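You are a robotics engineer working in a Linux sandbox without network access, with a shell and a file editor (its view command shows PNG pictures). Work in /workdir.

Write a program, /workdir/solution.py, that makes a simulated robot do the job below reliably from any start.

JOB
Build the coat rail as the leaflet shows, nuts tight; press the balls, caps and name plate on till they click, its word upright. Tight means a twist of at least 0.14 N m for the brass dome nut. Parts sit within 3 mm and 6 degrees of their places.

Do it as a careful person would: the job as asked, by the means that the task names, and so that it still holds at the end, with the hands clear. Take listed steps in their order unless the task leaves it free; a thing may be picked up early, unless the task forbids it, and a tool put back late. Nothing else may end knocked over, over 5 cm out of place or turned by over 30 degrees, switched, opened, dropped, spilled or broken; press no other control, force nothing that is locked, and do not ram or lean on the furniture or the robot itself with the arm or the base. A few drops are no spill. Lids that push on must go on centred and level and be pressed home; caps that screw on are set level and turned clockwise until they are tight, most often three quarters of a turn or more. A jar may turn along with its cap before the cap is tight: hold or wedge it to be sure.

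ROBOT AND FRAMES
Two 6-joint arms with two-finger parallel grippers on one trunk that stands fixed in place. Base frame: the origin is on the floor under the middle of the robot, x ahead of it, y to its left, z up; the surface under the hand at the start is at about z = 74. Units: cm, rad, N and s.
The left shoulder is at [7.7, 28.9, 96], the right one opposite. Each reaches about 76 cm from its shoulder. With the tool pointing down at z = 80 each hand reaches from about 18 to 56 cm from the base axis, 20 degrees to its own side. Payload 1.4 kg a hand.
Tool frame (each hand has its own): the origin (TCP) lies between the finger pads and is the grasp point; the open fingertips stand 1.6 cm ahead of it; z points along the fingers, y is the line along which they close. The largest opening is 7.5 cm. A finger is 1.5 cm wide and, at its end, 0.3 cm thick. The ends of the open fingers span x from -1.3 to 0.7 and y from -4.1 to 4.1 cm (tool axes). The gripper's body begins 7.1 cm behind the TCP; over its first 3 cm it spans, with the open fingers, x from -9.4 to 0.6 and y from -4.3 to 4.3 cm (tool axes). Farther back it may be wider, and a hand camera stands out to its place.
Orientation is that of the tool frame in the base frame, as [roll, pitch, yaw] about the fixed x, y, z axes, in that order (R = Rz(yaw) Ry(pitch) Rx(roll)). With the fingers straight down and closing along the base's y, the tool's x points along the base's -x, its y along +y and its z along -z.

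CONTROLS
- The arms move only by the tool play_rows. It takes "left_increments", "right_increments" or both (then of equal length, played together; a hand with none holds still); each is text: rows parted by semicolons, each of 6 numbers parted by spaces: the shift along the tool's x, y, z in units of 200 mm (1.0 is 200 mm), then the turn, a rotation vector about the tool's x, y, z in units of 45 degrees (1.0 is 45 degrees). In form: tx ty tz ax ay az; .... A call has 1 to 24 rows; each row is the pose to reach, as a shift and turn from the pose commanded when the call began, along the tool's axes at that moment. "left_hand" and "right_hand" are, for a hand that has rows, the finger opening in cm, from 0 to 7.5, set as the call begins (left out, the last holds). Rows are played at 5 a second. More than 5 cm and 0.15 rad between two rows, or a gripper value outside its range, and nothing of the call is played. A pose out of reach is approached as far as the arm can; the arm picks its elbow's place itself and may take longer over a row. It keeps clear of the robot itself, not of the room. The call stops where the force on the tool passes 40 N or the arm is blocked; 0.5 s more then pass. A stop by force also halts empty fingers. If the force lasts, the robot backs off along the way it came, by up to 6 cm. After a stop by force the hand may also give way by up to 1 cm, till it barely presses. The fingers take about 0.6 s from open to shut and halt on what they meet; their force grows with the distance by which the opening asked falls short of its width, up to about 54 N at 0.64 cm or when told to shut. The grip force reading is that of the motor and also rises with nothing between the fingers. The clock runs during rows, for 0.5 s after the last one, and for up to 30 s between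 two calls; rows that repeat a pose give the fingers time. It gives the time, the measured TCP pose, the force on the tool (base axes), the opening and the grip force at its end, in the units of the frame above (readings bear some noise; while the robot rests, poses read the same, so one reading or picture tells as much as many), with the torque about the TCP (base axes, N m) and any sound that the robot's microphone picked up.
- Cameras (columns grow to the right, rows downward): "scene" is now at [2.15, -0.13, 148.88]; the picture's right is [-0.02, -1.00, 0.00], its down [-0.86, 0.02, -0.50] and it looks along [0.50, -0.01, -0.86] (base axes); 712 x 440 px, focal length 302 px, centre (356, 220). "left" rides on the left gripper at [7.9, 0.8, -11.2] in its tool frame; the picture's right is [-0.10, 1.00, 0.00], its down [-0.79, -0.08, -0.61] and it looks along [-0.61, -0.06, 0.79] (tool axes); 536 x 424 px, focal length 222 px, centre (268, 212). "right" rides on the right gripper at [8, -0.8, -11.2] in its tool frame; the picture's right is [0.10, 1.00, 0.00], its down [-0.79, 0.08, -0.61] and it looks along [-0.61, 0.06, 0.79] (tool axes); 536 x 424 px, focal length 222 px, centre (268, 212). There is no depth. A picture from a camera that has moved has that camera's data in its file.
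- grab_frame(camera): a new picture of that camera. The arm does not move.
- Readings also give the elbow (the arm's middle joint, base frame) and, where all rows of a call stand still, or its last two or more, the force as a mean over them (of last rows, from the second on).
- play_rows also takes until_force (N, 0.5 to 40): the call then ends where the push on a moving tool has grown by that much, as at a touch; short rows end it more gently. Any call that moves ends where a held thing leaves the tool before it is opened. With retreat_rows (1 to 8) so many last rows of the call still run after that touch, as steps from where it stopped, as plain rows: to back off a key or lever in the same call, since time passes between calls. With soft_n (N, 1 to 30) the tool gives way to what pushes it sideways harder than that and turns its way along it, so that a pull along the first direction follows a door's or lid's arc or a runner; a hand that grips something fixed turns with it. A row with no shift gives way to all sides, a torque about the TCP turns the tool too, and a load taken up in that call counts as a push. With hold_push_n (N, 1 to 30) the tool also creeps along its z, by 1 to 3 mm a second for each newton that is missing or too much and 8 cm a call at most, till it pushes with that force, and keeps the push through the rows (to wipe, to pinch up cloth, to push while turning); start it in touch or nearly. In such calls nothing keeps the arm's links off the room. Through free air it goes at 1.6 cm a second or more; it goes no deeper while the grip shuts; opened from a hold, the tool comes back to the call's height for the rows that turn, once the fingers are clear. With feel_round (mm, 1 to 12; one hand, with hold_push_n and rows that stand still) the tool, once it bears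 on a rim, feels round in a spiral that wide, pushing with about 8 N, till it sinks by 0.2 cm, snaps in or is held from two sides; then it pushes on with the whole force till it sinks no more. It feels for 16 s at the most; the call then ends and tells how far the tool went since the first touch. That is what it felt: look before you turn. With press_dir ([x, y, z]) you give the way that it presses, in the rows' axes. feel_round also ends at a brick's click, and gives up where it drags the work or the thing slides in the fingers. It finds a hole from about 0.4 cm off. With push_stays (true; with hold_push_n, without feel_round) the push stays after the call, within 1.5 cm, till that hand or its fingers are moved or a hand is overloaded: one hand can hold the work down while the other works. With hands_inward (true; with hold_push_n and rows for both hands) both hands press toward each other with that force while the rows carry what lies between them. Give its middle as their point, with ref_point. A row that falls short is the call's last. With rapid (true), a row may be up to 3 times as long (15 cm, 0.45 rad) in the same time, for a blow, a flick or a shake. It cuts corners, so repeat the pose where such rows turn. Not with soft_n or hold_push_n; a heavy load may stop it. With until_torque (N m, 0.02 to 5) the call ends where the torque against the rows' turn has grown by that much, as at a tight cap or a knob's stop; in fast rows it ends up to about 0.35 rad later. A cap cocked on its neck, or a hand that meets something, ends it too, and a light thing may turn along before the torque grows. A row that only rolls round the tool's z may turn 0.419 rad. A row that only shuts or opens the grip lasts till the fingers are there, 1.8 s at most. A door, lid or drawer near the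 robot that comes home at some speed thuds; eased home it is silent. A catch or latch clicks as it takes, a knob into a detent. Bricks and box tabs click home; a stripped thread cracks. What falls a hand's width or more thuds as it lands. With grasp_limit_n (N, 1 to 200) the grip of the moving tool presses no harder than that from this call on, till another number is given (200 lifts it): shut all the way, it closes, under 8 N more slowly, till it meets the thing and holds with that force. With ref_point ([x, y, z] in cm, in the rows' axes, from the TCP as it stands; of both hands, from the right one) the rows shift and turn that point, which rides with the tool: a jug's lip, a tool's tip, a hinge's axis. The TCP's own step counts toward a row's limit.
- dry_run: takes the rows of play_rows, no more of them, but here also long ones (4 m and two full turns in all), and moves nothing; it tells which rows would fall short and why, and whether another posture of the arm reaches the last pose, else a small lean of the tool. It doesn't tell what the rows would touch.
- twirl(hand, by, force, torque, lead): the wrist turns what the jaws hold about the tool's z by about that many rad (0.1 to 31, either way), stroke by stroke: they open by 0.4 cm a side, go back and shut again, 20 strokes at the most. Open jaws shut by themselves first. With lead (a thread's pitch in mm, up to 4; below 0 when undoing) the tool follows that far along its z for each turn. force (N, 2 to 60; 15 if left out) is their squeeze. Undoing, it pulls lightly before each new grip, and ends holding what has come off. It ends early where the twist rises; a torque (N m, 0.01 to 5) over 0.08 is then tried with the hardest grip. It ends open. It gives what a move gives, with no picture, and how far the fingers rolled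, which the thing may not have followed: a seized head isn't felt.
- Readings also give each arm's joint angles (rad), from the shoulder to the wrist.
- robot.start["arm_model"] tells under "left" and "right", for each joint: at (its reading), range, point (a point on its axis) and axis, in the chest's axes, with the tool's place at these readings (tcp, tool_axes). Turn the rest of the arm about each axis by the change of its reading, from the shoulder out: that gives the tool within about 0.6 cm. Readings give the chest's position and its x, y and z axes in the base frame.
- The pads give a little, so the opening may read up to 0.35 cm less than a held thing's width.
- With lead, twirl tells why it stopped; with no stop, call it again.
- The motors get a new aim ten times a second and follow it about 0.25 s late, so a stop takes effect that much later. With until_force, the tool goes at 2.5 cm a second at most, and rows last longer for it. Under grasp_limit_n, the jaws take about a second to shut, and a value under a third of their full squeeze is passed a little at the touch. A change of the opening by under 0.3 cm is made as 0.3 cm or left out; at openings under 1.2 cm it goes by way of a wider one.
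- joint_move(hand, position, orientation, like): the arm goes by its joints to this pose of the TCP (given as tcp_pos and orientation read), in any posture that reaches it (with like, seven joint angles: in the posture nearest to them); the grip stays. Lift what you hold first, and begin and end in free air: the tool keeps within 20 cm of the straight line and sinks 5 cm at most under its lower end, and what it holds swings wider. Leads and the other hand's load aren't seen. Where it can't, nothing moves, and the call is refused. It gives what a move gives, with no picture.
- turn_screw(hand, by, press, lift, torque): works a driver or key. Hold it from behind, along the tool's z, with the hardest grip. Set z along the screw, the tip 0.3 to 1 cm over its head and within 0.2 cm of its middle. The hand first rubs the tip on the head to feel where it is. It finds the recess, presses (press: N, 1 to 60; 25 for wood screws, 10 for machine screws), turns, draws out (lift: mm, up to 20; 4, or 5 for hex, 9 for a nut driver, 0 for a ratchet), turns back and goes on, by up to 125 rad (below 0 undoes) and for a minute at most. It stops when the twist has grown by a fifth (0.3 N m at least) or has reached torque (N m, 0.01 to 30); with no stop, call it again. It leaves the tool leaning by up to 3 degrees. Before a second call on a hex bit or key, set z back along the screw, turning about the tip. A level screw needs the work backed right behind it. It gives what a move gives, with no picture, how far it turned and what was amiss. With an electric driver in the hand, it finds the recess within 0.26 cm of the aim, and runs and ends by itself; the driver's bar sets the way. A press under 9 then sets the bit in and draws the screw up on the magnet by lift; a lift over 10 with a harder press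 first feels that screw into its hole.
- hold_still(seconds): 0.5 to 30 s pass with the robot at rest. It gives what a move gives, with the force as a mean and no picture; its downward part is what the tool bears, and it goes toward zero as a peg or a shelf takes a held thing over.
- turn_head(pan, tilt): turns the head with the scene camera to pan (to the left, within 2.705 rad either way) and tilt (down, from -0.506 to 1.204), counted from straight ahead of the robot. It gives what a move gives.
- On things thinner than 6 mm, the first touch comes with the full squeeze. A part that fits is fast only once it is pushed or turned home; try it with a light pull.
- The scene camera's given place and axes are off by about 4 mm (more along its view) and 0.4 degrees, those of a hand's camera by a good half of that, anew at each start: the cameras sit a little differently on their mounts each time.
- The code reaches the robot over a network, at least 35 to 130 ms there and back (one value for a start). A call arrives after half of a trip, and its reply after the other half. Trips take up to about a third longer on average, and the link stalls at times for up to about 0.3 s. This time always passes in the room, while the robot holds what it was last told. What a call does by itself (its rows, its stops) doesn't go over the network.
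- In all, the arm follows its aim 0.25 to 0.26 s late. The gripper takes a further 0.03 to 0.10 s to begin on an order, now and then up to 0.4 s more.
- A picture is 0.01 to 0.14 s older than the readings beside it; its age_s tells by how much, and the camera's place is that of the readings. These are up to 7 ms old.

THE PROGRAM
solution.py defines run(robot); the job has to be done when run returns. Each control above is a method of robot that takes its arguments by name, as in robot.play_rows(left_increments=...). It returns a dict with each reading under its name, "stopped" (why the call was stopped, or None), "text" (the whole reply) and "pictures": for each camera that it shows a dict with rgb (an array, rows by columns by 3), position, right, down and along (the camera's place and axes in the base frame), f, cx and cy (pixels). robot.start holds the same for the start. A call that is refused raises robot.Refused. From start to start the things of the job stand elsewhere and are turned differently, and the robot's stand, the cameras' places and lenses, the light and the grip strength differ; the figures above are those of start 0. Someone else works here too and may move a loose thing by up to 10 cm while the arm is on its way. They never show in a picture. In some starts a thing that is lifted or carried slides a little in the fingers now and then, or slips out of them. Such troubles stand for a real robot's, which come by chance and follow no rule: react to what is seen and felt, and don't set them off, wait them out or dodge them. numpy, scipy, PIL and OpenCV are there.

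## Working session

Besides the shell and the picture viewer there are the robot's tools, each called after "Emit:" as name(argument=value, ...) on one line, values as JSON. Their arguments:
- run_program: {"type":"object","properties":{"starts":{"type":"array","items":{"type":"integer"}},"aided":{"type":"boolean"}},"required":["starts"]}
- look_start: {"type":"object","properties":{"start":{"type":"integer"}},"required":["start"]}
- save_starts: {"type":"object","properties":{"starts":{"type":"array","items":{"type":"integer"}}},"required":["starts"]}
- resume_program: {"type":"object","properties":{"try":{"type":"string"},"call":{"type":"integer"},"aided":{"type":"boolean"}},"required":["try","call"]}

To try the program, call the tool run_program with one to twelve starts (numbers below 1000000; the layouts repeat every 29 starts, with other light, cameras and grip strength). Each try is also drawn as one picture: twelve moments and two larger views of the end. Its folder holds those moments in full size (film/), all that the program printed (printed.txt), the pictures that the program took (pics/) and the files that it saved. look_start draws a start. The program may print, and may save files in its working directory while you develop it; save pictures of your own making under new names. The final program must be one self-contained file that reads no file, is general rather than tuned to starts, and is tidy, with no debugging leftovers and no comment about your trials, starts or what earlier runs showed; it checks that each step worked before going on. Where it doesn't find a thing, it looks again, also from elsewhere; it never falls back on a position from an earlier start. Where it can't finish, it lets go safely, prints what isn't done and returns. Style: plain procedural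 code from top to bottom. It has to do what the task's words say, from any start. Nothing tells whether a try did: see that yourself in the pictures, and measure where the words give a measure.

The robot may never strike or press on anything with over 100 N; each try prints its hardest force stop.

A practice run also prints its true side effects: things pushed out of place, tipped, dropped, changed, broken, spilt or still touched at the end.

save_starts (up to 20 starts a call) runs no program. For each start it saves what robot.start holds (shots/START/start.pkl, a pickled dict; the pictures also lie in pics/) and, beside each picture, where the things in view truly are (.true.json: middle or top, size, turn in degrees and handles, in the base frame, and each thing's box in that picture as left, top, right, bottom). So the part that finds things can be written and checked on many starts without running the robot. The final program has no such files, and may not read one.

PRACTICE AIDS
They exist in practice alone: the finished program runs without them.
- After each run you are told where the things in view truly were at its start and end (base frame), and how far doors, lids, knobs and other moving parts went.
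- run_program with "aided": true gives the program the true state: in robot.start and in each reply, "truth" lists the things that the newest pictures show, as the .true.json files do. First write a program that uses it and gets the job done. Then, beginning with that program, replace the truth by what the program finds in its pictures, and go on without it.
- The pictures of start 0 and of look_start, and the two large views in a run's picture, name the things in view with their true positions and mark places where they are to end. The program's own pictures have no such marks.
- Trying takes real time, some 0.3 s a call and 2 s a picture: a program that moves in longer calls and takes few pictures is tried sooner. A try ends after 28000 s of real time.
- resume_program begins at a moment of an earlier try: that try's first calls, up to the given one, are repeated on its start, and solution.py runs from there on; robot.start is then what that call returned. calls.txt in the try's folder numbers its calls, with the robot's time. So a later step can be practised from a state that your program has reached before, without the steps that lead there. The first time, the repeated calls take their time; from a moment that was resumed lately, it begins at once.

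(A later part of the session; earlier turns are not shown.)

```bash
cd /workdir/dev; cat m92_seat.py m93_run.py z1.py d_head.py build.sh lg.sh
```

```text
# ---------------------------------------------------------------- the seats

# Where on its station each kind of part sits (x, z), and how far it goes down over its stud, pin or clip.
SEATS = {"plate": (0.5, 0, 1.5), "hook": (STUD_X, 0.4, 1.1), "nut": (STUD_X, 0.83, 0.67),
         "ball": (0, 0, 0.75), "cap": (SCREW_X, 0, 0.5), "name": (SCREW_X, 0, 0.4)}


def fitted(kind, index):
    return next((part for part in W.fitted if (part.kind, part.index) == (kind, index)), None)


def on_rail(kind, index):
    """A seat's pose in the rail's frame."""
    if kind == "ball":
        return fitted("hook", index).on_rail @ pose(HOOK_TIP)
    return pose([SEATS[kind][0], {"cap": SCREWS, "name": [0]}.get(kind, STATIONS)[index], SEATS[kind][1]])


def landmarks(y, span):
    """The bare steel and the plates, nuts and caps near a place along the rail."""
    steel = []
    for piece in STEEL:
        at, level = piece.mean(0), 0
        for part in W.fitted:
            if part.kind != "ball" and abs(part.on_rail[1, 3] - at[1]) < 1:
                level = max(level, {"plate": 0.4, "hook": 0.83}.get(part.kind, 9))
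        if abs(at[1] - y) < span and piece[:, 2].max() > level + 0.2:
            steel.append(np.c_[piece[:, :2], np.maximum(piece[:, 2], level), piece[:, 2] > level])
    parts = [(material(part), [apply(on_rail(part.kind, part.index), SHAPES[part.kind][0])]) for part in W.fitted
             if part.kind in ("plate", "nut", "cap") and abs(part.on_rail[1, 3] - y) < span]
    return parts + ([("steel", steel)] if steel else [])


def look_at_rail(hand, local):
    """Pictures of a place on the rail, freed of the first joint's backlash, and the rail's pose in them."""
    for _ in range(3):
        views = look_round(hand, apply(W.rail @ local, 0.7 * UP), 3)
        t, quality = fit(views, landmarks(local[1, 3], 13), W.rail, [0.25, 0.25, 0.15, 0.002, 0.002, 0.003], (7, 4, 3, 2.5))
        note("   rail", (inverse(W.rail) @ t)[:3, 3], yaw_of(t) - yaw_of(W.rail), quality, np.array([v.swivel for v in views]) * 1e3)
        if np.median(quality) > 0.1:
            for view in views:
                view.pose = pose(arm_base(hand), rot(2, view.swivel)) @ shifted(view.pose, -arm_base(hand))
            return views, t
    raise Trouble("the rail cannot be made out")


def find_seat(hand, kind, index):
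    """Measures a seat.  Returns what marks it, the pose of that, and the seat's pose on it."""
    local = on_rail(kind, index)
    D.tag = "side"
    views, frame = look_at_rail(hand, local)
    if kind != "ball":
        return landmarks(local[1, 3], 13), frame, local
    neck = [("hook", SHAPES["hook"][1:])]
    frame = fit(views, neck, frame @ fitted("hook", index).on_rail, [0.1, 0.1, 0.1, 0.01, 0.01, 0.03], (4, 2.5), slack=5e-4)[0]
    end = [("hook", [np.c_[piece, piece[:, 2] > low]]) for piece, low in ((SHAPES["hook"][-1], 5.5), (HOOK_PIN, 6.1))]
    tip, quality = fit(views, end, frame, [0.06, 0.06, 0.06, 1e-4, 1e-4, 1e-4], (3, 2.5), slack=5e-4)
    note("   tip", apply(inverse(W.rail), apply(frame, HOOK_TIP)), (tip - frame)[:3, 3], quality)
    return neck, frame, inverse(frame) @ pose(apply(tip, HOOK_TIP))


def hover(index, models, frame, local):
    """Brings the held part down to just over its seat by sight.  Returns the seat as the hand sees it."""
    part, hand, kind = W.held, W.held.hand, W.held.kind
    cost = seat_effort(hand, kind, shifted(W.rail @ on_rail(kind, index), 0.2 * UP), part.grip, obstacles())[0]
    if not np.isfinite(cost.min()):
        raise Trouble("the %s is not held fit for its seat" % kind)
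    local = local @ TURNS[kind][cost.argmin()]
    points = {"plate": [[-1.2, 0, 0], [1.2, 0, 0]], "hook": [[-2.4, 0, 0], [0, 0, 0]]}.get(kind, [[0, 0, 0]])
    seat, least = frame @ local, SEATS[kind][2] + 0.35
    travel(hand, shifted(seat, (least + 1.5) * UP) @ inverse(part.in_hand))
    D.tag = "hover"
    for tries, rise in enumerate([1, 0.6, 0.3, 0] + [0.8, 0.5, 0.25, 0] * 2):
        play(hand, [shifted(seat, (least + rise) * UP) @ inverse(part.in_hand)])
        seen, quality = as_seen(look_at_held(), models, frame)
        seat = seen @ local
        miss = apply(tool(hand) @ part.in_hand, points) - apply(seat, points)
        note("   hover", miss.ravel(), (seen - frame)[:3, 3], quality, desc(tool(hand)))
        if rise == 0 and np.linalg.norm(miss[:, :2], axis=1).max() < 0.08 + 0.01 * tries:
            break
    return seat


def status(what, seat):
    hand = W.held.hand
    note("   " + what, (tool(hand) @ W.held.in_hand - seat)[:3, 3], "F", force(hand), "T", np.array(W.reply[hand + "_torque"]), "gap", gap(hand))
    D.rows.append((what, D.calls, hand, W.held.kind, W.aim[hand], read_pose(hand), force(hand), W.reply[hand + "_torque"]))


def about(t, centre, angles):
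    """A pose turned clockwise about an upright axis."""
    return pose(centre, rot(2, -np.asarray(angles))) @ shifted(t, -centre)


def work_down(seat, goal, radius=0.55):
    """Lowers the held part; where it bears too early, slides it round under a light push till it sinks on.

    Returns whether it got below the goal, a height over its seat."""
    hand = W.held.hand
    start, sideways = aimed(hand), unit(aimed(hand)[:3, 1] * [1, 1, 0])
    down, step, steps = 0.0, 0, 30
    for _ in range(90):
        height, push = height_over(seat), force(hand)[2]
        if W.snapped or height < -0.45 or (height < goal and push > 4):
            return True
        if step == steps or not holds():
            break
        if push > 4:
            step, down = step + 1, down - 0.08 * (push > 8)
        else:
            down += 0.13 if step else 0.2
        out, angle = radius * np.sqrt(step / steps), 0.7 * step - 0.7
        offset = out * (np.cos(angle) * np.cross(UP, sideways) + 0.8 * np.sin(angle) * sideways)
        twist = 0 if W.held.kind in ROUND else 0.12 * out * np.sin(1.1 * step)
        play(hand, [shifted(about(start, seat[:3, 3], twist), offset - down * UP)], free=False)
        status("work %d %.2f" % (step, down), seat)
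    play(hand, [shifted(start, -down * UP)], free=False)
    return False


def slide_on(seat):
    """Lowers a plate or a hook over its stud and pin.  Returns whether it went all the way."""
    return work_down(seat, 0.45 if W.held.kind == "plate" else 0.27)


def push_home(hand):
    """Pushes straight down, ever harder, till something snaps in.  Returns whether it did."""
    start = aimed(hand)
    for _ in range(10):
        if W.snapped or force(hand)[2] > 32:
            break
        if not play(hand, [shifted(aimed(hand), np.r_[force(hand)[:2] / 40, -0.25])], free=False):
            break
        status("push", W.seat)
    if not W.snapped:
        play(hand, [start], free=False)
    return W.snapped


def press_on(seat):
    """Presses a ball, a cap or the name plate home.  Returns whether it snapped in."""
    hand, W.seat = W.held.hand, seat
    if not work_down(seat, SEATS[W.held.kind][2] - 0.25) and W.held.kind == "ball":
        return False
    D.tag = "touch"; look_at_held()
    if not push_home(hand):
        D.tag = "pressed"; look_at_held()
        work_down(seat, height_over(seat) - 0.22)
    return push_home(hand)


def is_fast():
    """Whether the held part resists a light pull."""
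    hand = W.held.hand
    start = tool(hand)
    play(hand, [start], free=False)
    play(hand, line(start, shifted(start, 0.9 * UP), 0.3), free=False)
    note("   pull", (tool(hand) - start)[:3, 3], force(hand))
    fast = (tool(hand)[2, 3] - start[2, 3]) + force(hand)[2] / 15 < 0.35
    if fast:
        play(hand, [start], free=False)
    return fast


def turned_from(start, hand):
    """How far a hand is turned clockwise from a pose."""
    return (1 - turn_of(tool(hand)[:3, :3] @ start[:3, :3].T)[2]) % (2 * np.pi) - 1


def screw_on(seat):
    """Starts a nut on its stud and turns it down, stroke by stroke.  Returns whether it got tight."""
    part, hand = W.held, W.held.hand
    steps, cost = free_strokes(effort(hand, shifted(seat, 0.2 * UP) @ TURNS["nut"] @ inverse(part.in_hand), part.grip.width, obstacles()))
    first = cost.argmin()
    span, begun = np.radians(10 * steps[first]), wrap(-np.radians(10 * first))
    lower(seat, -0.1, 5)
    centre = (tool(hand) @ part.in_hand)[:3, 3]
    start, turned, stops = about(tool(hand), centre, -begun), max(span - begun, 0), 0
    play(hand, about(aimed(hand), centre, np.linspace(0, turned, int(turned / 0.13) + 2)), free=False, until_torque=0.3)
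    status("started %.2f %.2f" % (span, begun), seat)
    if not is_fast():
        return False
    angles = np.linspace(0, span, int(span / 0.26) + 2)
    for _ in range(150):
        stroke = about(shifted(start, -min(turned / 63, 0.55) * UP), centre, angles)
        back = stroke[angles < turned_from(start, hand) - 0.05][::-1]
        play(hand, np.r_[[aimed(hand)], back, stroke[:1]], 3.1, free=False, rapid=True)
        if stops:
            play(hand, stroke[:1], 0, free=False)
            free = play(hand, about(stroke[0], centre, np.arange(0.06, min(span, 0.9), 0.06)), free=False, until_torque=0.2)
        else:
            free = play(hand, np.r_[stroke[[0, 0]], stroke], 0, free=False, rapid=True, until_torque=0.14)
        status("stroke %.1f %.2f %s" % (turned, turned_from(start, hand), free), seat)
        turned += turned_from(start, hand)
        if not holds():
            raise Trouble("a nut has come off")
        stops = 0 if free else stops + 1
        if stops >= (3 if turned > 30 else 8):
            return True
    let_go(hand)
    raise Trouble("a nut does not get tight")


def check(part, index):
    """Looks whether a part sits in its place, and counts it as fitted."""
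    local = on_rail(part.kind, index)
    D.tag = "check"
    for _ in range(3):
        views, frame = look_at_rail(part.hand, local)
        spin = 1e-4 if part.kind in ROUND else 0.05
        t, quality = fit(views, outline(part), frame @ local, [0.3, 0.3, 0.3, 0.03, 0.03, spin], (7, 4, 2.5), slack=5e-4)
        off = inverse(frame @ local) @ t
        note("check", part.kind, index, off[:3, 3], turn_of(off[:3, :3]), quality); truth(t, part.kind)
        if np.median(quality) > 0.12 and np.abs(off[:3, 3]).max() < 0.42 and np.abs(turn_of(off[:3, :3])).max() < 0.12:
            break
    else:
        note("CHECK FAILED")
        if part.kind in ("plate", "hook"):
            raise Trouble("the %s does not sit in its place" % part.kind)
        off = np.eye(4)
    part.index, part.pose, part.on_rail = index, W.rail @ local @ off, local @ off
    W.parts = without(W.parts, part)
    W.fitted.append(part)


# ------------------------------------------------------------------ the job

FITTING = {"plate": slide_on, "hook": slide_on, "nut": screw_on, "ball": press_on, "cap": press_on, "name": press_on}
# The leaflet's steps, in their order.
STEPS = [(kind, index) for kind in FITTING for index in range({"cap": 2, "name": 1}.get(kind, 4))]


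def recover():
    """Frees the hand after a mishap; what it still holds goes on the table."""
    hand = W.working
    if hand is None:
        return
    lift(hand, 3)
    if not holds():
        W.held = None
        return
    part = W.held
    spots, crowding = free_spots(part.kind, obstacles())
    rests = rot(2, np.radians(np.arange(0, 360, 15)))[:, None] @ np.array(RESTS[part.kind])
    places = resting(part.kind, rests, spots[:, None, None])
    try:
        put_down(places.reshape(-1, 4, 4), (crowding[:, None, None] - places[..., 2, 2]).ravel())
    except Trouble as trouble:
        note("TROUBLE in recover", trouble)
        if holds():
            lower(pose(TABLE * UP), -2, 4)
            let_go(hand)
        W.held = None


def fit_part(kind, index):
    """Finds a part, fits it to its seat and checks it."""
    seat = W.rail @ on_rail(kind, index)
    found = look_for(kind, PLATES[index] if kind == "plate" else None)
    part = min(found, key=lambda one: np.linalg.norm(middle_of(one) - seat[:3, 3]) * (1 + 3 * W.whim * W.rng.random()))
    hand = nearest_hand(seat[:3, 3])
    examine(part, hand if np.linalg.norm((middle_of(part) - arm_base(hand))[:2]) < 58 else nearest_hand(middle_of(part)))
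    if not is_on(part, seat):
        way = make_ready(part, seat)
        marks = find_seat(way.hand, kind, index)
        pick(part, way)
        for _ in range(3):
            seat, W.snapped = hover(index, *marks), False
            checkpoint("hover %s %d" % (kind, index))
            if FITTING[kind](seat):
                break
            lift(part.hand, 2.5)
        else:
            raise Trouble("the %s does not go on" % kind)
        let_go(part.hand)
    elif FITTING[kind] is not slide_on:
        way, W.snapped = approach(part, seat), False
        grasp(part, way)
        if not FITTING[kind](shifted(way.pose, (seat - way.pose)[2, 3] * UP)):
            raise Trouble("the %s does not go on" % kind)
        let_go(part.hand)
    check(part, index)


def do_step(kind, index):
    """Tries a step, each time in a somewhat different way, till it has worked."""
    for attempt in range(TRIES):
        W.whim = min(0.4 * attempt, 2)
        try:
            return fit_part(kind, index)
        except (Trouble, W.robot.Refused) as trouble:
            note("TROUBLE", trouble)
            last = trouble
            recover()
    raise Trouble(last)


TRIES = 3

def main(robot):
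    start = int(os.getcwd().split("start")[-1])
    begin(robot)
    calibrate()
    checkpoint("calibrated")
    k = start % 4
    failed = []
    for kind, index in [("cap", start % 2), ("name", 0), ("plate", k), ("hook", k), ("nut", k), ("ball", k)]:
        try:
            do_step(kind, index)
        except Trouble as e:
            note("GAVE UP", kind, index, e); failed.append(kind)
            if kind in ("plate", "hook", "nut"): break
        checkpoint("done %s %d" % (kind, index))
    park()
    print("failed", failed)

def run(robot):
    harness(robot, main)


import pickle, time, os, sys, traceback
np.set_printoptions(precision=3, suppress=True, linewidth=200)
D = SimpleNamespace(calls=0, log=None, views=[], rows=[], t0=time.time())


def note(*a):
    if D.log is None:
        D.log = open("log.txt", "a") if "/runs/" in os.getcwd() else sys.stdout
    clock = W.reply["clock"] if hasattr(W, "reply") else 0
    print("[%d %.0f]" % (D.calls, clock), *[("%.3f" % x if isinstance(x, float) else x) for x in a], file=D.log, flush=True)


class _Proxy:
    def __init__(self, robot):
        self._r, self.start, self.Refused = robot, robot.start, robot.Refused

    def __getattr__(self, name):
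        f = getattr(self._r, name)

        def call(**k):
            r = f(**k)
            D.calls += 1
            ex = [l for l in r["text"].split("\n") if not l.startswith(("clock", "left_", "right_", "chest", "head pan", "left joints allow", "right joints allow", "taken", "hardest press", "stops so far"))]
            if ex and name != "grab_frame":
                note("   >>", name, {a: b for a, b in k.items() if "increments" not in a}, ex)
            if r.get("truth"):
                D.truth = r["truth"]
            return r
        return call


_grab = grab


def grab(camera):
    v = _grab(camera)
    v.n = len(D.views)
    v.tag = getattr(D, "tag", "")
    v.truth = getattr(D, "truth", None)
    D.views.append({k: x for k, x in vars(v).items() if k != "rgb"})
    v.errors = D.views[-1]["errors"] = dict(W.errors)
    return v


def desc(t):
    return 'yaw %.0f pitch %.0f' % (np.degrees(np.arctan2(-t[0, 1], t[1, 1])), np.degrees(np.arctan2(-t[2, 0], -t[2, 2])))


def truth(t, kind):
    c = apply(t, MIDDLE[kind])
    T = [a for a in getattr(D, "truth", None) or [] if dict(plate="back", name="name").get(kind, kind) in a["name"]]
    if T:
        a = min(T, key=lambda a: np.linalg.norm(a["centre"] - c))
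        note("      truth", a["centre"], "err", (c - a["centre"]).round(2), "yaw", a["yaw"], "tilt", a["tilt"])


def checkpoint(name):
    os.makedirs("ck", exist_ok=True)
    state = {k: x for k, x in vars(W).items() if k not in ("robot", "reply")}
    state["reply"] = {k: x for k, x in W.reply.items() if k != "pictures"}
    pickle.dump(state, open("ck/%d.pkl" % D.calls, "wb"))
    if name.startswith("done"):
        pickle.dump(D.views, open("views.pkl", "wb"))
    note("CHECKPOINT", name, "call", D.calls, "cpu %.0f real %.0f" % (time.process_time(), time.time() - D.t0))


def restore(robot, run, call):
    near = max(c for c in (int(f[:-4]) for f in os.listdir("/workdir/runs/%s/ck" % run)) if c <= call)
    W.rng, W.whim, W.mirages, W.snapped = np.random.default_rng(0), 0.0, [], False
    vars(W).update(pickle.load(open("/workdir/runs/%s/ck/%d.pkl" % (run, near), "rb")))
    W.robot = robot
    if "left_tcp_pos" in robot.start:
        was, W.reply = W.reply, robot.start
        for hand in SIDE:
            if near != call or np.abs(np.subtract(was[hand + "_tcp_pos"], W.reply[hand + "_tcp_pos"])).max() > 0.4:
                W.aim[hand] = read_pose(hand)
    D.calls = call


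def harness(robot, main):
    try:
        main(_Proxy(robot))
    except Exception:
        note(traceback.format_exc())
        print("CRASH", traceback.format_exc()[-300:])
    finally:
        pickle.dump(D.views, open("views.pkl", "wb"))
        pickle.dump(D.rows, open("rows.pkl", "wb"))
        note("END cpu %.0f real %.0f" % (time.process_time(), time.time() - D.t0))


def load_views(run, which=None):
    import glob
    meta = pickle.load(open("/workdir/runs/%s/views.pkl" % run, "rb"))
    files = [f for f in sorted(glob.glob("/workdir/runs/%s/pics/*.png" % run), key=lambda f: int(os.path.basename(f).split("_")[0])) if not os.path.basename(f).startswith("000")]
    files = files[len(files) - len(meta):]
    out = []
    for i, (m, f) in enumerate(zip(meta, files)):
        if which is None or i in which:
            v = SimpleNamespace(**m)
            v.rgb, v.file = cv2.imread(f)[:, :, ::-1].copy(), f
            out.append(v)
    return out


def load_state(run, call=None):
    W.rng, W.whim, W.mirages, W.snapped = np.random.default_rng(0), 0.0, [], False
    calls = sorted(int(f[:-4]) for f in os.listdir("/workdir/runs/%s/ck" % run))
    vars(W).update(pickle.load(open("/workdir/runs/%s/ck/%d.pkl" % (run, calls[0] if call is None else calls[call] if call < 0 else call), "rb")))
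#!/bin/bash
# build.sh main.py : dev build with harness
cd /workdir/dev; cat m[0-9]*.py d_head.py $1 > /workdir/solution.py; cat m[0-9]*.py d_head.py > lib.py
#!/bin/bash
# lg.sh RUN from to : compact log excerpt (calls)
awk -v a=$2 -v b=$3 '{c=substr($1,2)+0} c>=a&&c<=b' /workdir/runs/$1/log.txt | sed -E 's/ T \[[^]]*\]//; s/([0-9]\.[0-9]{2})[0-9]/\1/g; s/  +/ /g; s/\[ /[/g; s/ \]/]/g; s/^\[([0-9]+) [0-9]+\]/\1/; s/ cpu.*//' | awk -v n=${4:-4} '/ work /{k++; if(k%n!=1&&n>1) next} !/ work /{k=0} {print}' | cut -c1-150
```

```bash
cd /workdir/dev; cat m6_scene.py m7_space.py
```

```text
# ---------------------------------------------------- the table's fixtures

def box_kernel(half, yaw, step, rim=1.0):
    """Weights that give the mean over a turned rectangle, less that over a rim round it."""
    n = int((np.hypot(*half) + 1.5 * rim) / step)
    out = (np.abs(np.moveaxis(np.mgrid[-n:n + 1, -n:n + 1], 0, -1) * step @ rot(2, yaw)[:2, :2]) - half).max(-1)
    inside = ramp(out, step / 2, -step / 2)
    around = ramp(out, rim + step / 2, rim - step / 2) - inside
    return (inside / inside.sum() - 0.6 * around / around.sum()).astype(np.float32)


def find_rectangle(image, grid, half, yaws):
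    """The pose of the rectangle that an image on a level grid shows best."""
    best = (0.4, None)
    for yaw in np.radians(yaws):
        scores = cv2.filter2D(image.astype(np.float32), -1, box_kernel(half, yaw, grid[1, 0, 0] - grid[0, 0, 0]))
        if scores.max() > best[0]:
            best = scores.max(), pose(grid.reshape(-1, 3)[scores.argmax()], rot(2, yaw))
    if best[1] is None:
        raise Trouble("the rail, the rack or the peg board is not to be seen")
    return best[1]


def within(points, frame, half):
    """Whether points lie over a rectangle."""
    return (np.abs(apply(inverse(frame), points)[..., :2]) < half).all(-1)


def on_table(points, margin=0.0):
    return within(points, W.table, np.subtract(TOP, margin))


def find_table(view):
    """The table top's frame, from its front and right edges."""
    table = likeness("table", view.colours)

    def border(grid):
        share = sample(table, project(view, grid)).mean(1)
        rise = share[5:] - share[:-5]
        return rise.max(), grid[rise.argmax() + 2].mean(0)

    yaws = rot(2, np.radians(np.arange(-12, 12.1, 0.5)))
    fronts = [border(level_grid(pose([26, 10, TABLE], axes), 14, 55, 0.4)) for axes in yaws]
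    best = np.argmax([rise for rise, _ in fronts])
    front = pose(fronts[best][1], yaws[best])
    corner = border(level_grid(front @ pose([58, -72, 0], rot(2, np.pi / 2)), 22, 20, 0.4))[1]
    return front @ pose([TOP[0], apply(inverse(front), corner)[1] + TOP[1], 0])


def find_leaflet(view):
    """The frame of the leaflet's lower edge."""
    paper = cv2.blur(likeness("name", view.colours) * np.minimum(view.colours[..., 1], 2), (3, 3))
    places = level_grid(shifted(W.rail @ pose([24, 0, 0]), (TABLE - RAIL_TOP) * UP), 14, 20, 1.0).reshape(-1, 3)
    share = np.linspace(0.03, 0.97, 25)[:, None, None]
    border = (SHEET * share + np.roll(SHEET, 1, 0) * (1 - share)).reshape(-1, 3) - SHEET.mean(0)
    best = (-1, None)
    for axes in rot(2, np.radians(np.arange(-35, 36, 2))):
        inner, outer = (sample(paper, project(view, places[:, None] + (border * k + SHEET.mean(0)) @ axes.T))
                        for k in (0.955, 1.045))
        scores = (inner - outer).mean(1)
        if scores.max() > best[0]:
            best = scores.max(), pose(places[scores.argmax()], axes)
    return fit([view], [("name", [SHEET])], best[1], [1, 1, 0.1, 0.003, 0.02, 0.05], slack=0)[0]


def find_fixtures(view):
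    W.table = find_table(view)
    grid = level_grid(pose([50, 15, 75.2]), 38, 70, 0.4)
    colours = sample(view.colours, project(view, grid))
    wood = likeness("wood", colours) * on_table(grid, 1)
    W.rail = find_rectangle(wood, grid, JIG, np.arange(-20, 21, 1.5))
    wood *= ~within(grid, W.rail, np.add(JIG, 0.6))
    W.board = find_rectangle(wood, grid, BOARD, np.arange(-90, 90, 3))
    plates = np.max([likeness(colour, colours) for colour in PLATES], 0)
    wood = np.maximum(wood, plates) * ~within(grid, W.board, np.add(BOARD, 0.6)) * (grid[..., 0] < W.rail[0, 3])
    W.rack = find_rectangle(wood * on_table(grid, 1), grid, RACK, np.arange(-30, 31, 1.5))
    for name, half, top, low in (("rail", JIG, RAIL_TOP, 74.6), ("board", BOARD, 74.9, 74.9), ("rack", RACK, 74.6, 74.6)):
        t = shifted(getattr(W, name), (top - 75.2) * UP)
        model = [("wood", [slab(*half, TABLE - top, low - top)])]
        setattr(W, name, fit([view], model, t, [0.5, 0.5, 1e-3, 1e-4, 1e-4, 0.03], (3, 2), slack=0)[0])
    W.leaflet = find_leaflet(view)


def bare_height(view, points):
    """The height of the table, rail or peg board about these points, if the head sees nothing else there."""
    heights = np.full(len(points), np.nan)
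    for material, top, where in (("table", TABLE, on_table(points, 1)), ("wood", 74.9, within(points, W.board, (10, 7.5))),
                                 ("wood", RAIL_TOP, within(points, W.rail, (4.2, 20.3)))):
        bare = cv2.erode((likeness(material, cv2.blur(view.colours, (3, 3))) > 0.5).astype(np.uint8), np.ones((7, 7)))
        heights[where & (sample(bare, project(view, points), cv2.INTER_NEAREST) > 0)] = top
    return heights


# ------------------------------------------------------------- loose parts

def material(part):
    return part.colour or part.kind


def middle_of(part):
    return apply(part.pose, MIDDLE[part.kind])


def without(parts, part):
    return [one for one in parts if one is not part]


def floor_under(kind, point):
    """The height of what a part at this place most likely rests on."""
    for frame, half, top in ((W.rail, (5, 21), RAIL_TOP), (W.rail, JIG, 74.6),
                             (W.board, BOARD, 75.7 if kind == "cap" else 74.9),
                             (W.rack, RACK, 75.5 if kind == "plate" else 74.6)):
        if within(point, frame, half):
            return top
    return TABLE


def resting(kind, axes, place):
    """The pose of a part that is turned so, with its middle over a place and its lowest point at that height."""
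    lowest = (np.concatenate(SHAPES[kind]) @ axes[..., 2, :, None]).min((-2, -1))
    return pose(place - axes @ MIDDLE[kind] * [1, 1, 0] - lowest[..., None] * UP, axes)


def match(sights, kind, t, span, rise=0.0):
    """The score and pose, shifted by up to span and rise, whose outline best parts a material from the rest.

    sights lists pictures, each with its map of that material."""
    middle = apply(t, MIDDLE[kind])
    scales = [view.f / max((middle - view.pose[:3, 3]) @ view.pose[:3, 2], 1) for view, _ in sights]
    step = max(0.12 if span < 1.5 and not rise else 0.25, 0.6 / max(scales))
    places = level_grid(pose(middle), span, span, step).reshape(-1, 1, 3)
    places = (places + np.arange(-rise, rise + step / 2, step)[:, None] * UP).reshape(-1, 3)
    scores = np.zeros(len(places))
    for (view, like), scale in zip(sights, scales):
        _, pixels, normals = contour(view, SHAPES[kind], t, max(0.35 * scale, 1.5))
        if len(pixels) >= 8:
            pixels = pixels + (project(view, places) - project(view, middle))[:, None]
            depth = max(0.25 * scale, 1.1) * normals
            scores += (sample(like, pixels - depth) - 0.8 * sample(like, pixels + depth)).mean(1) / len(sights)
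    return scores.max(), shifted(t, places[scores.argmax()] - middle)


def search(sights, kind, pixel, span):
    """The score and pose of the resting part that best suits pictures, near a pixel of the first."""
    best, view = (0, None), sights[0][0]
    floor = floor_under(kind, at_height(view, pixel, TABLE + 1.5))
    yaws = np.radians([0] if kind in ROUND else np.arange(0, 360 if kind == "hook" else 180, 12))
    for rest in RESTS[kind][:3 if kind == "hook" else 1]:
        if best[0] < 0.7:
            rise = apply(resting(kind, rest, np.zeros(3)), MIDDLE[kind])[2]
            place = at_height(view, pixel, floor + rise) - rise * UP
            for yaw in yaws:
                score, t = match(sights, kind, resting(kind, rot(2, yaw) @ rest, place), span)
                best = (score, t) if score > best[0] else best
    return best


def likeness_map(view, name):
    """Where a picture shows a material, leaving out the leaflet and what is off the table, far off or fitted."""
    like = likeness(name, view.colours)
    if name in ("ball", "name"):
        shade = cv2.blur(cv2.erode(view.colours[..., 1], np.ones((3, 3))), (31, 31))
        like *= ramp(view.colours[..., 1] / (shade + 1e-3), 1.05, 1.25)
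    if name == "name":
        size = int(0.9 * view.f / (view.pose[2, 3] - TABLE)) | 1
        like = cv2.morphologyEx(like, cv2.MORPH_CLOSE, cv2.getStructuringElement(cv2.MORPH_ELLIPSE, (size, size)))
    ground = at_height(view, np.dstack(np.indices(like.shape)[::-1]), TABLE)
    like *= view.free * on_table(ground, 0.7) * (1 - paint(view, [SHEET], W.leaflet, 2))
    like *= np.hypot(ground[..., 0] - 6, np.abs(ground[..., 1]) - 30) < 88
    for part in W.fitted:
        if material(part) == name or (name, material(part)) in (("nut", "yellow"), ("cap", "red"), ("ball", "name")):
            like *= 1 - paint(view, SHAPES[part.kind], part.pose, 2)
    return like.astype(np.float32)


def find_all(view, kind, colour, taken):
    """The parts of a kind that a picture shows, the surest first; taken masks what other parts explain."""
    like = likeness_map(view, colour or kind) * (1 - taken)
    scale = view.f / (view.pose[2, 3] - TABLE) * 0.8
    seeds, parts = cv2.GaussianBlur(like, (0, 0), scale * (0.5 if kind in ROUND else 1.1)), []
    for _ in range(14):
        pixel = np.array(np.unravel_index(seeds.argmax(), seeds.shape)[::-1])
        if seeds.max() < (0.2 if kind == "hook" else 0.35):
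            break
        score, t = search([(view, like)], kind, pixel, 1.0 if kind in ROUND else 3.0)
        cv2.circle(seeds, pixel, int(scale * (1.3 if kind in ROUND else 2.5)), 0, -1)
        if score > 0.35:
            if not any(one.kind == kind and np.linalg.norm((one.pose - t)[:2, 3]) < 1.5 for one in W.mirages):
                parts.append(SimpleNamespace(kind=kind, colour=colour, pose=t, score=score))
            free = 1 - paint(view, SHAPES[kind], t)
            like, seeds = like * free, seeds * cv2.erode(free, np.ones((3, 3)))
    return sorted(parts, key=lambda part: -part.score)


COUNTS = {"plate": 1, "name": 1, "hook": 4, "ball": 4, "nut": 4, "cap": 2}


def find_parts(view):
    """The loose parts that a picture shows."""
    parts, taken = [], np.zeros(view.free.shape, np.uint8)
    for kind, count in COUNTS.items():
        for colour in PLATES if kind == "plate" else [None]:
            missing = count - sum(material(part) == (colour or kind) for part in W.fitted)
            found = find_all(view, kind, colour, taken)[:missing] if missing else []
            parts += found
            for part in found:
                if material(part) in ("yellow", "name"):
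                    taken |= paint(view, SHAPES[kind], part.pose, 1)
    return parts


# ------------------------------------------------- keeping clear of things

def boxes_of(shape, t, rounded=0.0):
    """Boxes round a shape's pieces: frame, half sizes and the radius of the edges."""
    halves = [np.ptp(piece, axis=0) / 2 for piece in shape]
    return [(t @ pose(piece.min(0) + half), half, rounded * half.min()) for piece, half in zip(shape, halves)]


def part_boxes(parts, *but):
    return [box for part in parts if not any(part is one for one in but)
            for box in boxes_of(SHAPES[part.kind], part.pose, 0.8)]


def fixed_boxes():
    boxes = [box for name, shape in FIXTURES.items() for box in boxes_of(shape, getattr(W, name))]
    boxes += boxes_of([slab(1.5, 21.5, 0, 30.5, at=(0.7, 0, 0))], W.leaflet @ pose(axes=rot(1, np.pi / 6)))
    return boxes + boxes_of(BODY, np.eye(4)) + part_boxes(W.fitted)


def obstacles(*but):
    return fixed_boxes() + part_boxes(W.parts, *but)


def hand_balls(opening):
    """Spheres (x, y, z, radius) that fill the fingers, the gripper's body, the wrist and the camera."""
    balls = []
    for z in (1.5, 1.1, 0.6, 0, -0.8, -1.7, -2.8, -4, -5.3):
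        least, thin, thick = (np.interp(-z, -FINGER[:, 0], column) for column in FINGER.T[1:])
        n = int((FINGER_EDGE - least - thick) / max(thin, 0.6)) + 2
        row = np.linspace((least + thin / 2, thin / 2), (FINGER_EDGE - thick / 2, thick / 2), n)
        balls += [(x, side * (opening / 2 + radius), z, radius) for side in (1, -1) for x, radius in row]
    balls += [(x, y, -7.6, 1.6) for x in (-7.9, -5.5, -3.1, -0.8) for y in (-2.9, -1, 1, 2.9)]
    balls += [(-4.4, 0, z, 3.6) for z in (-11, -15, -19, -23)] + [(x, 0, -11.7, 1.1) for x in (0, 2, 4, 6)]
    return np.array(balls + [(8.4, 0, -11.6, 2.0)])


def part_balls(kind, t):
    """Spheres along a part's surface."""
    points = np.concatenate(SHAPES[kind])
    points = points[np.unique(np.round(points / 0.8), axis=0, return_index=True)[1]]
    if kind in ("plate", "name"):
        points = np.concatenate([MIDDLE[kind] + (points - MIDDLE[kind]) * [a, b, 1] for a in (1, 0.4) for b in (1, 0.4)])
    return np.c_[apply(t, points), np.zeros(len(points))]


def clearance(t, balls, boxes, most=2.0):
    """How far spheres that ride on poses stay from the boxes, up to a most."""
    points = apply(t, balls[:, :3]).reshape(-1, 3)
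    radii = np.tile(balls[:, 3], len(points) // len(balls))
    least = np.full(len(points), most)
    order = np.argsort(points[:, 2] - radii)
    points, radii = points[order], radii[order]
    low, high = points.min(0) - radii.max(), points.max(0) + radii.max()
    for frame, half, radius in boxes:
        middle, reach = frame[:3, 3], np.abs(frame[:3, :3]) @ half + most
        if (middle + reach > low).all() and (middle - reach < high).all():
            n = np.searchsorted(points[:, 2] - radii, middle[2] + reach[2])
            near = np.flatnonzero((np.abs(points[:n, 0] - middle[0]) < reach[0] + radii[:n])
                                  & (np.abs(points[:n, 1] - middle[1]) < reach[1] + radii[:n]))
            out = np.abs((points[near] - middle) @ frame[:3, :3]) - half + radius
            far = np.linalg.norm(np.maximum(out, 0), axis=1) + np.minimum(out.max(1), 0) - radius - radii[near]
            least[order[near]] = np.minimum(least[order[near]], far)
    return least.reshape(t.shape[:-2] + (-1,)).min(-1)


def carried_balls(hand, opening=None):
    """The spheres of a hand and of what it holds."""
    balls = hand_balls(gap(hand) if opening is None else opening)
    if W.held and W.held.hand == hand:
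        balls = np.r_[balls, part_balls(W.held.kind, W.held.in_hand)]
    return balls


# --------------------------------------------------------------- travelling

def other(hand):
    return "right" if hand == "left" else "left"


def reach_room(hand, t):
    """How far the joints are from their ends at these poses; below 0 is out of reach or near the other hand."""
    apart = np.linalg.norm((t - parking(other(hand)))[..., :2, 3], axis=-1)
    return np.where(apart > 20, joint_room(motors_for(hand, t)), -1)


def in_reach(hand, t, room=0.05):
    return reach_room(hand, t) > room


def joint_path(hand, corners, step, spin):
    """True poses along straight ways in the joints, spaced evenly in time."""
    fine = np.concatenate([np.linspace(a, b, 30, endpoint=False) for a, b in zip(corners, corners[1:])] + [corners[-1:]])
    shifts, turns = steps_between(true_pose(hand, fine))
    time = np.r_[0, np.cumsum(np.maximum(shifts / step, turns / spin) + 1e-9)]
    paces = np.arange(int(time[-1]) + 3)
    paces = np.minimum(np.minimum(0.5 + 0.5 * paces, 0.2 + 0.35 * paces[::-1]), 1)
    at = np.cumsum(paces) / paces.sum() * time[-1]
    return true_pose(hand, np.stack([np.interp(at, time, joint) for joint in fine.T], 1))


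def raised(hand, t, by):
    """Joint angles with the tool that much higher, and drawn in or out as far as the reach requires."""
    outward = unit((t[:3, 3] - arm_base(hand)) * [1, 1, 0])
    q = motors_for(hand, shifted(t, by * UP + np.outer([0, -0.25, 0.25, -0.5, 0.5, -1, 1, -1.5], by * outward)))
    return q[np.argmax(joint_room(q) > 0)] if (joint_room(q) > 0).any() else motors_for(hand, t)


def route(hand, target, balls, boxes):
    """The joint corners of the lowest way that keeps clear of the boxes, and by how much it does."""
    start, best = aimed(hand), (-np.inf, None)
    ends = np.minimum(clearance(np.array([start, target]), balls, boxes) - 0.25, 1.3)
    heights = np.array([start[2, 3], target[2, 3]])
    for level in [0, *(heights.min() + np.array([1.5, 3, 5, 7, 9, 12, 16, 20, 25]))]:
        rises = np.maximum(level - heights, 0)
        corners = np.array([motors_for(hand, start), raised(hand, start, rises[0]),
                            raised(hand, target, rises[1]), motors_for(hand, target)])
        path = joint_path(hand, corners, 0.8, 0.06)
        away = [np.linalg.norm(path[:, :3, 3] - end[:3, 3], axis=1) for end in (start, target)]
        needed = np.minimum(np.minimum(ends[0] + 0.1 * away[0], ends[1] + 0.1 * away[1]), 1.3)
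        spare = (clearance(path, balls, boxes) - needed).min()
        if spare > best[0] + 0.05:
            best = spare, corners
        if spare > 0:
            break
    return best[1], best[0]


def travel(hand, target, opening=None):
    """Takes a hand to a pose over and round whatever is in the way."""
    if not in_reach(hand, target, 0):
        raise Trouble("a place is out of reach")
    if W.working != hand:
        park()
        W.working = hand
    corners, spare = route(hand, target, carried_balls(hand, opening), obstacles())
    if spare < -1.2:
        raise Trouble("there is no clear way")
    path = joint_path(hand, corners, 3.0 if W.held else 4.5, 0.14)
    if not play(hand, np.r_[path, path[-1:]], opening) and np.linalg.norm((tool(hand) - target)[:3, 3]) > 1.5:
        raise Trouble("the arm was stopped on its way")


def park():
    if W.working:
        travel(W.working, parking(W.working))
    W.working = None


def aimed_at(hand, point, rolls, near, far):
    """Random tool poses with these rolls, whose camera has a point in its free field at such a distance."""
    n, outward = len(rolls), np.arctan2(*(point - arm_base(hand))[1::-1])
    axes = pointing(outward, W.rng.uniform(-0.5, 1.1, n), W.rng.uniform(-0.5, 0.5, n)) @ rot(2, rolls)
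    camera = pose(axes=axes) @ mount(hand)
    ray = unit(camera[:, :3, :3] @ W.rng.uniform([-0.5, -0.62, 1], [0.5, -0.42, 1], (n, 3))[..., None] @ [1])
    t = pose(point - ray * W.rng.uniform(near, far, (n, 1)) - camera[:, :3, 3], axes)
    return t[in_reach(hand, t, 0.08) & (np.abs(motors_for(hand, t)[:, 4]) < 0.45) & (ray[:, 2] < -0.3)]


def viewpoints(hand, point, count):
    """Tool poses from which a hand's camera has close, free and well spread views of a point."""
    t = aimed_at(hand, point, W.rng.uniform(-1.7, 1.7, 2000), 14, 28)[:500]
    boxes = obstacles()
    t = t[clearance(t, hand_balls(4), boxes) > 1.5] if len(t) else t
    if not len(t):
        raise Trouble("a place cannot be looked at")
    eyes = (t @ mount(hand))[:, :3, 3] - point
    sights = pose(point + unit(eyes)[:, None] * np.arange(2, 12, 0.7)[:, None])
    hidden = clearance(sights, np.zeros((1, 4)), boxes).min(1) < 0.4
    q, last, chosen = motors_for(hand, t), motors(hand), []
    cost = np.linalg.norm(eyes, axis=1) / 7 + 3 * hidden + 3 * ramp(unit(eyes)[:, 2], 0.55, 0.2) + 2 * ramp(q[:, 2], 1, 0.6)
    for _ in range(count):
        apart = np.arccos(np.clip(unit(eyes) @ unit(eyes[chosen]).T, -1, 1)).min(1, initial=0.9)
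        chosen.append(np.argmin(cost + 0.3 * np.abs(q - last).max(1) - 4 * apart))
        last = q[chosen[-1]]
    return t[chosen]


def look_round(hand, point, count):
    views = []
    for t in viewpoints(hand, point, count):
        travel(hand, t, 4)
        views.append(prepare(grab(hand)))
    return views


def look_from_head():
    park()
    return prepare(grab("scene"))


def calibration_tour(hand):
    """Poses of all kinds from which a hand's camera sees the fixtures."""
    spots = [apply(W.rail, [-2, y * SIDE[hand], 0]) for y in (15, 5, -5)]
    spots += [W.rack[:3, 3], apply(W.rack, [0, 9, 0])] if hand == "left" else [W.board[:3, 3]] * 2
    boxes, poses, n, rng = obstacles(), [], 500, W.rng
    for k, roll in enumerate(np.linspace(-1.7, 1.7, 16)):
        spot = spots[3 * k % 5]
        outward = np.arctan2(*(spot - arm_base(hand))[1::-1])
        axes = pointing(outward, rng.uniform(-0.3, 0.8, n), rng.uniform(-0.35, 0.35, n)) @ rot(2, roll)
        camera = pose(axes=axes) @ MOUNT[hand]
        ray = unit(camera[:, :3, 2] - 0.5 * camera[:, :3, 1])
        t = pose(spot + rng.normal(size=(n, 3)) * [2, 2, 0] - ray * rng.uniform(19, 28, (n, 1)) - camera[:, :3, 3], axes)
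        t = t[in_reach(hand, t, 0.1) & (t[:, 2, 3] > 84) & (ray[:, 2] < -0.7)][:40]
        poses += list(t[clearance(t, hand_balls(7.5) + [0, 0, 0, 2.5], boxes) > 1.9][:1]) if len(t) else []
    return poses


def survey():
    """Finds the fixtures and the parts with the head, which then stays as it is.  Returns its picture."""
    for pan, tilt in ((0.25, 1.0), (0.1, 1.05), (0.4, 0.95), (0.25, 1.15), (0.2, 0.85)):
        W.robot.turn_head(pan=pan, tilt=tilt)
        W.reply = W.robot.hold_still(seconds=0.5)
        view = look_from_head()
        try:
            find_fixtures(view)
        except Trouble:
            continue
        W.parts = find_parts(view)
        return view
    raise Trouble("the rail, the rack or the peg board is not to be seen")


def calibrate():
    """Finds the errors of the arms and the head, and with them the true places of the fixtures."""
    for hand in SIDE:
        play(hand, joint_path(hand, np.array([motors(hand), motors_for(hand, parking(hand))]), 4.5, 0.14))
    views = [survey()]
    for _ in range(3):
        for hand in SIDE:
            for t in calibration_tour(hand):
                try:
                    travel(hand, t)
                    views.append(grab(hand))
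                except Trouble:
                    lift(hand, 3)
        if adjust_bundle(views):
            find_fixtures(views[0])
            W.parts = find_parts(views[0])
            near = [prepare(view) for view in views[1::2]]
            t, quality = fit(near, landmarks(0, 30), W.rail, [0.5, 0.5, 0.15, 1e-3, 1e-3, 0.02], (10, 6, 4, 2.5), slack=5e-4)
            note("rail", (inverse(W.rail) @ t)[:3, 3], yaw_of(t) - yaw_of(W.rail), quality)
            W.rail = t
            return
    raise Trouble("the arms could not be calibrated")
```

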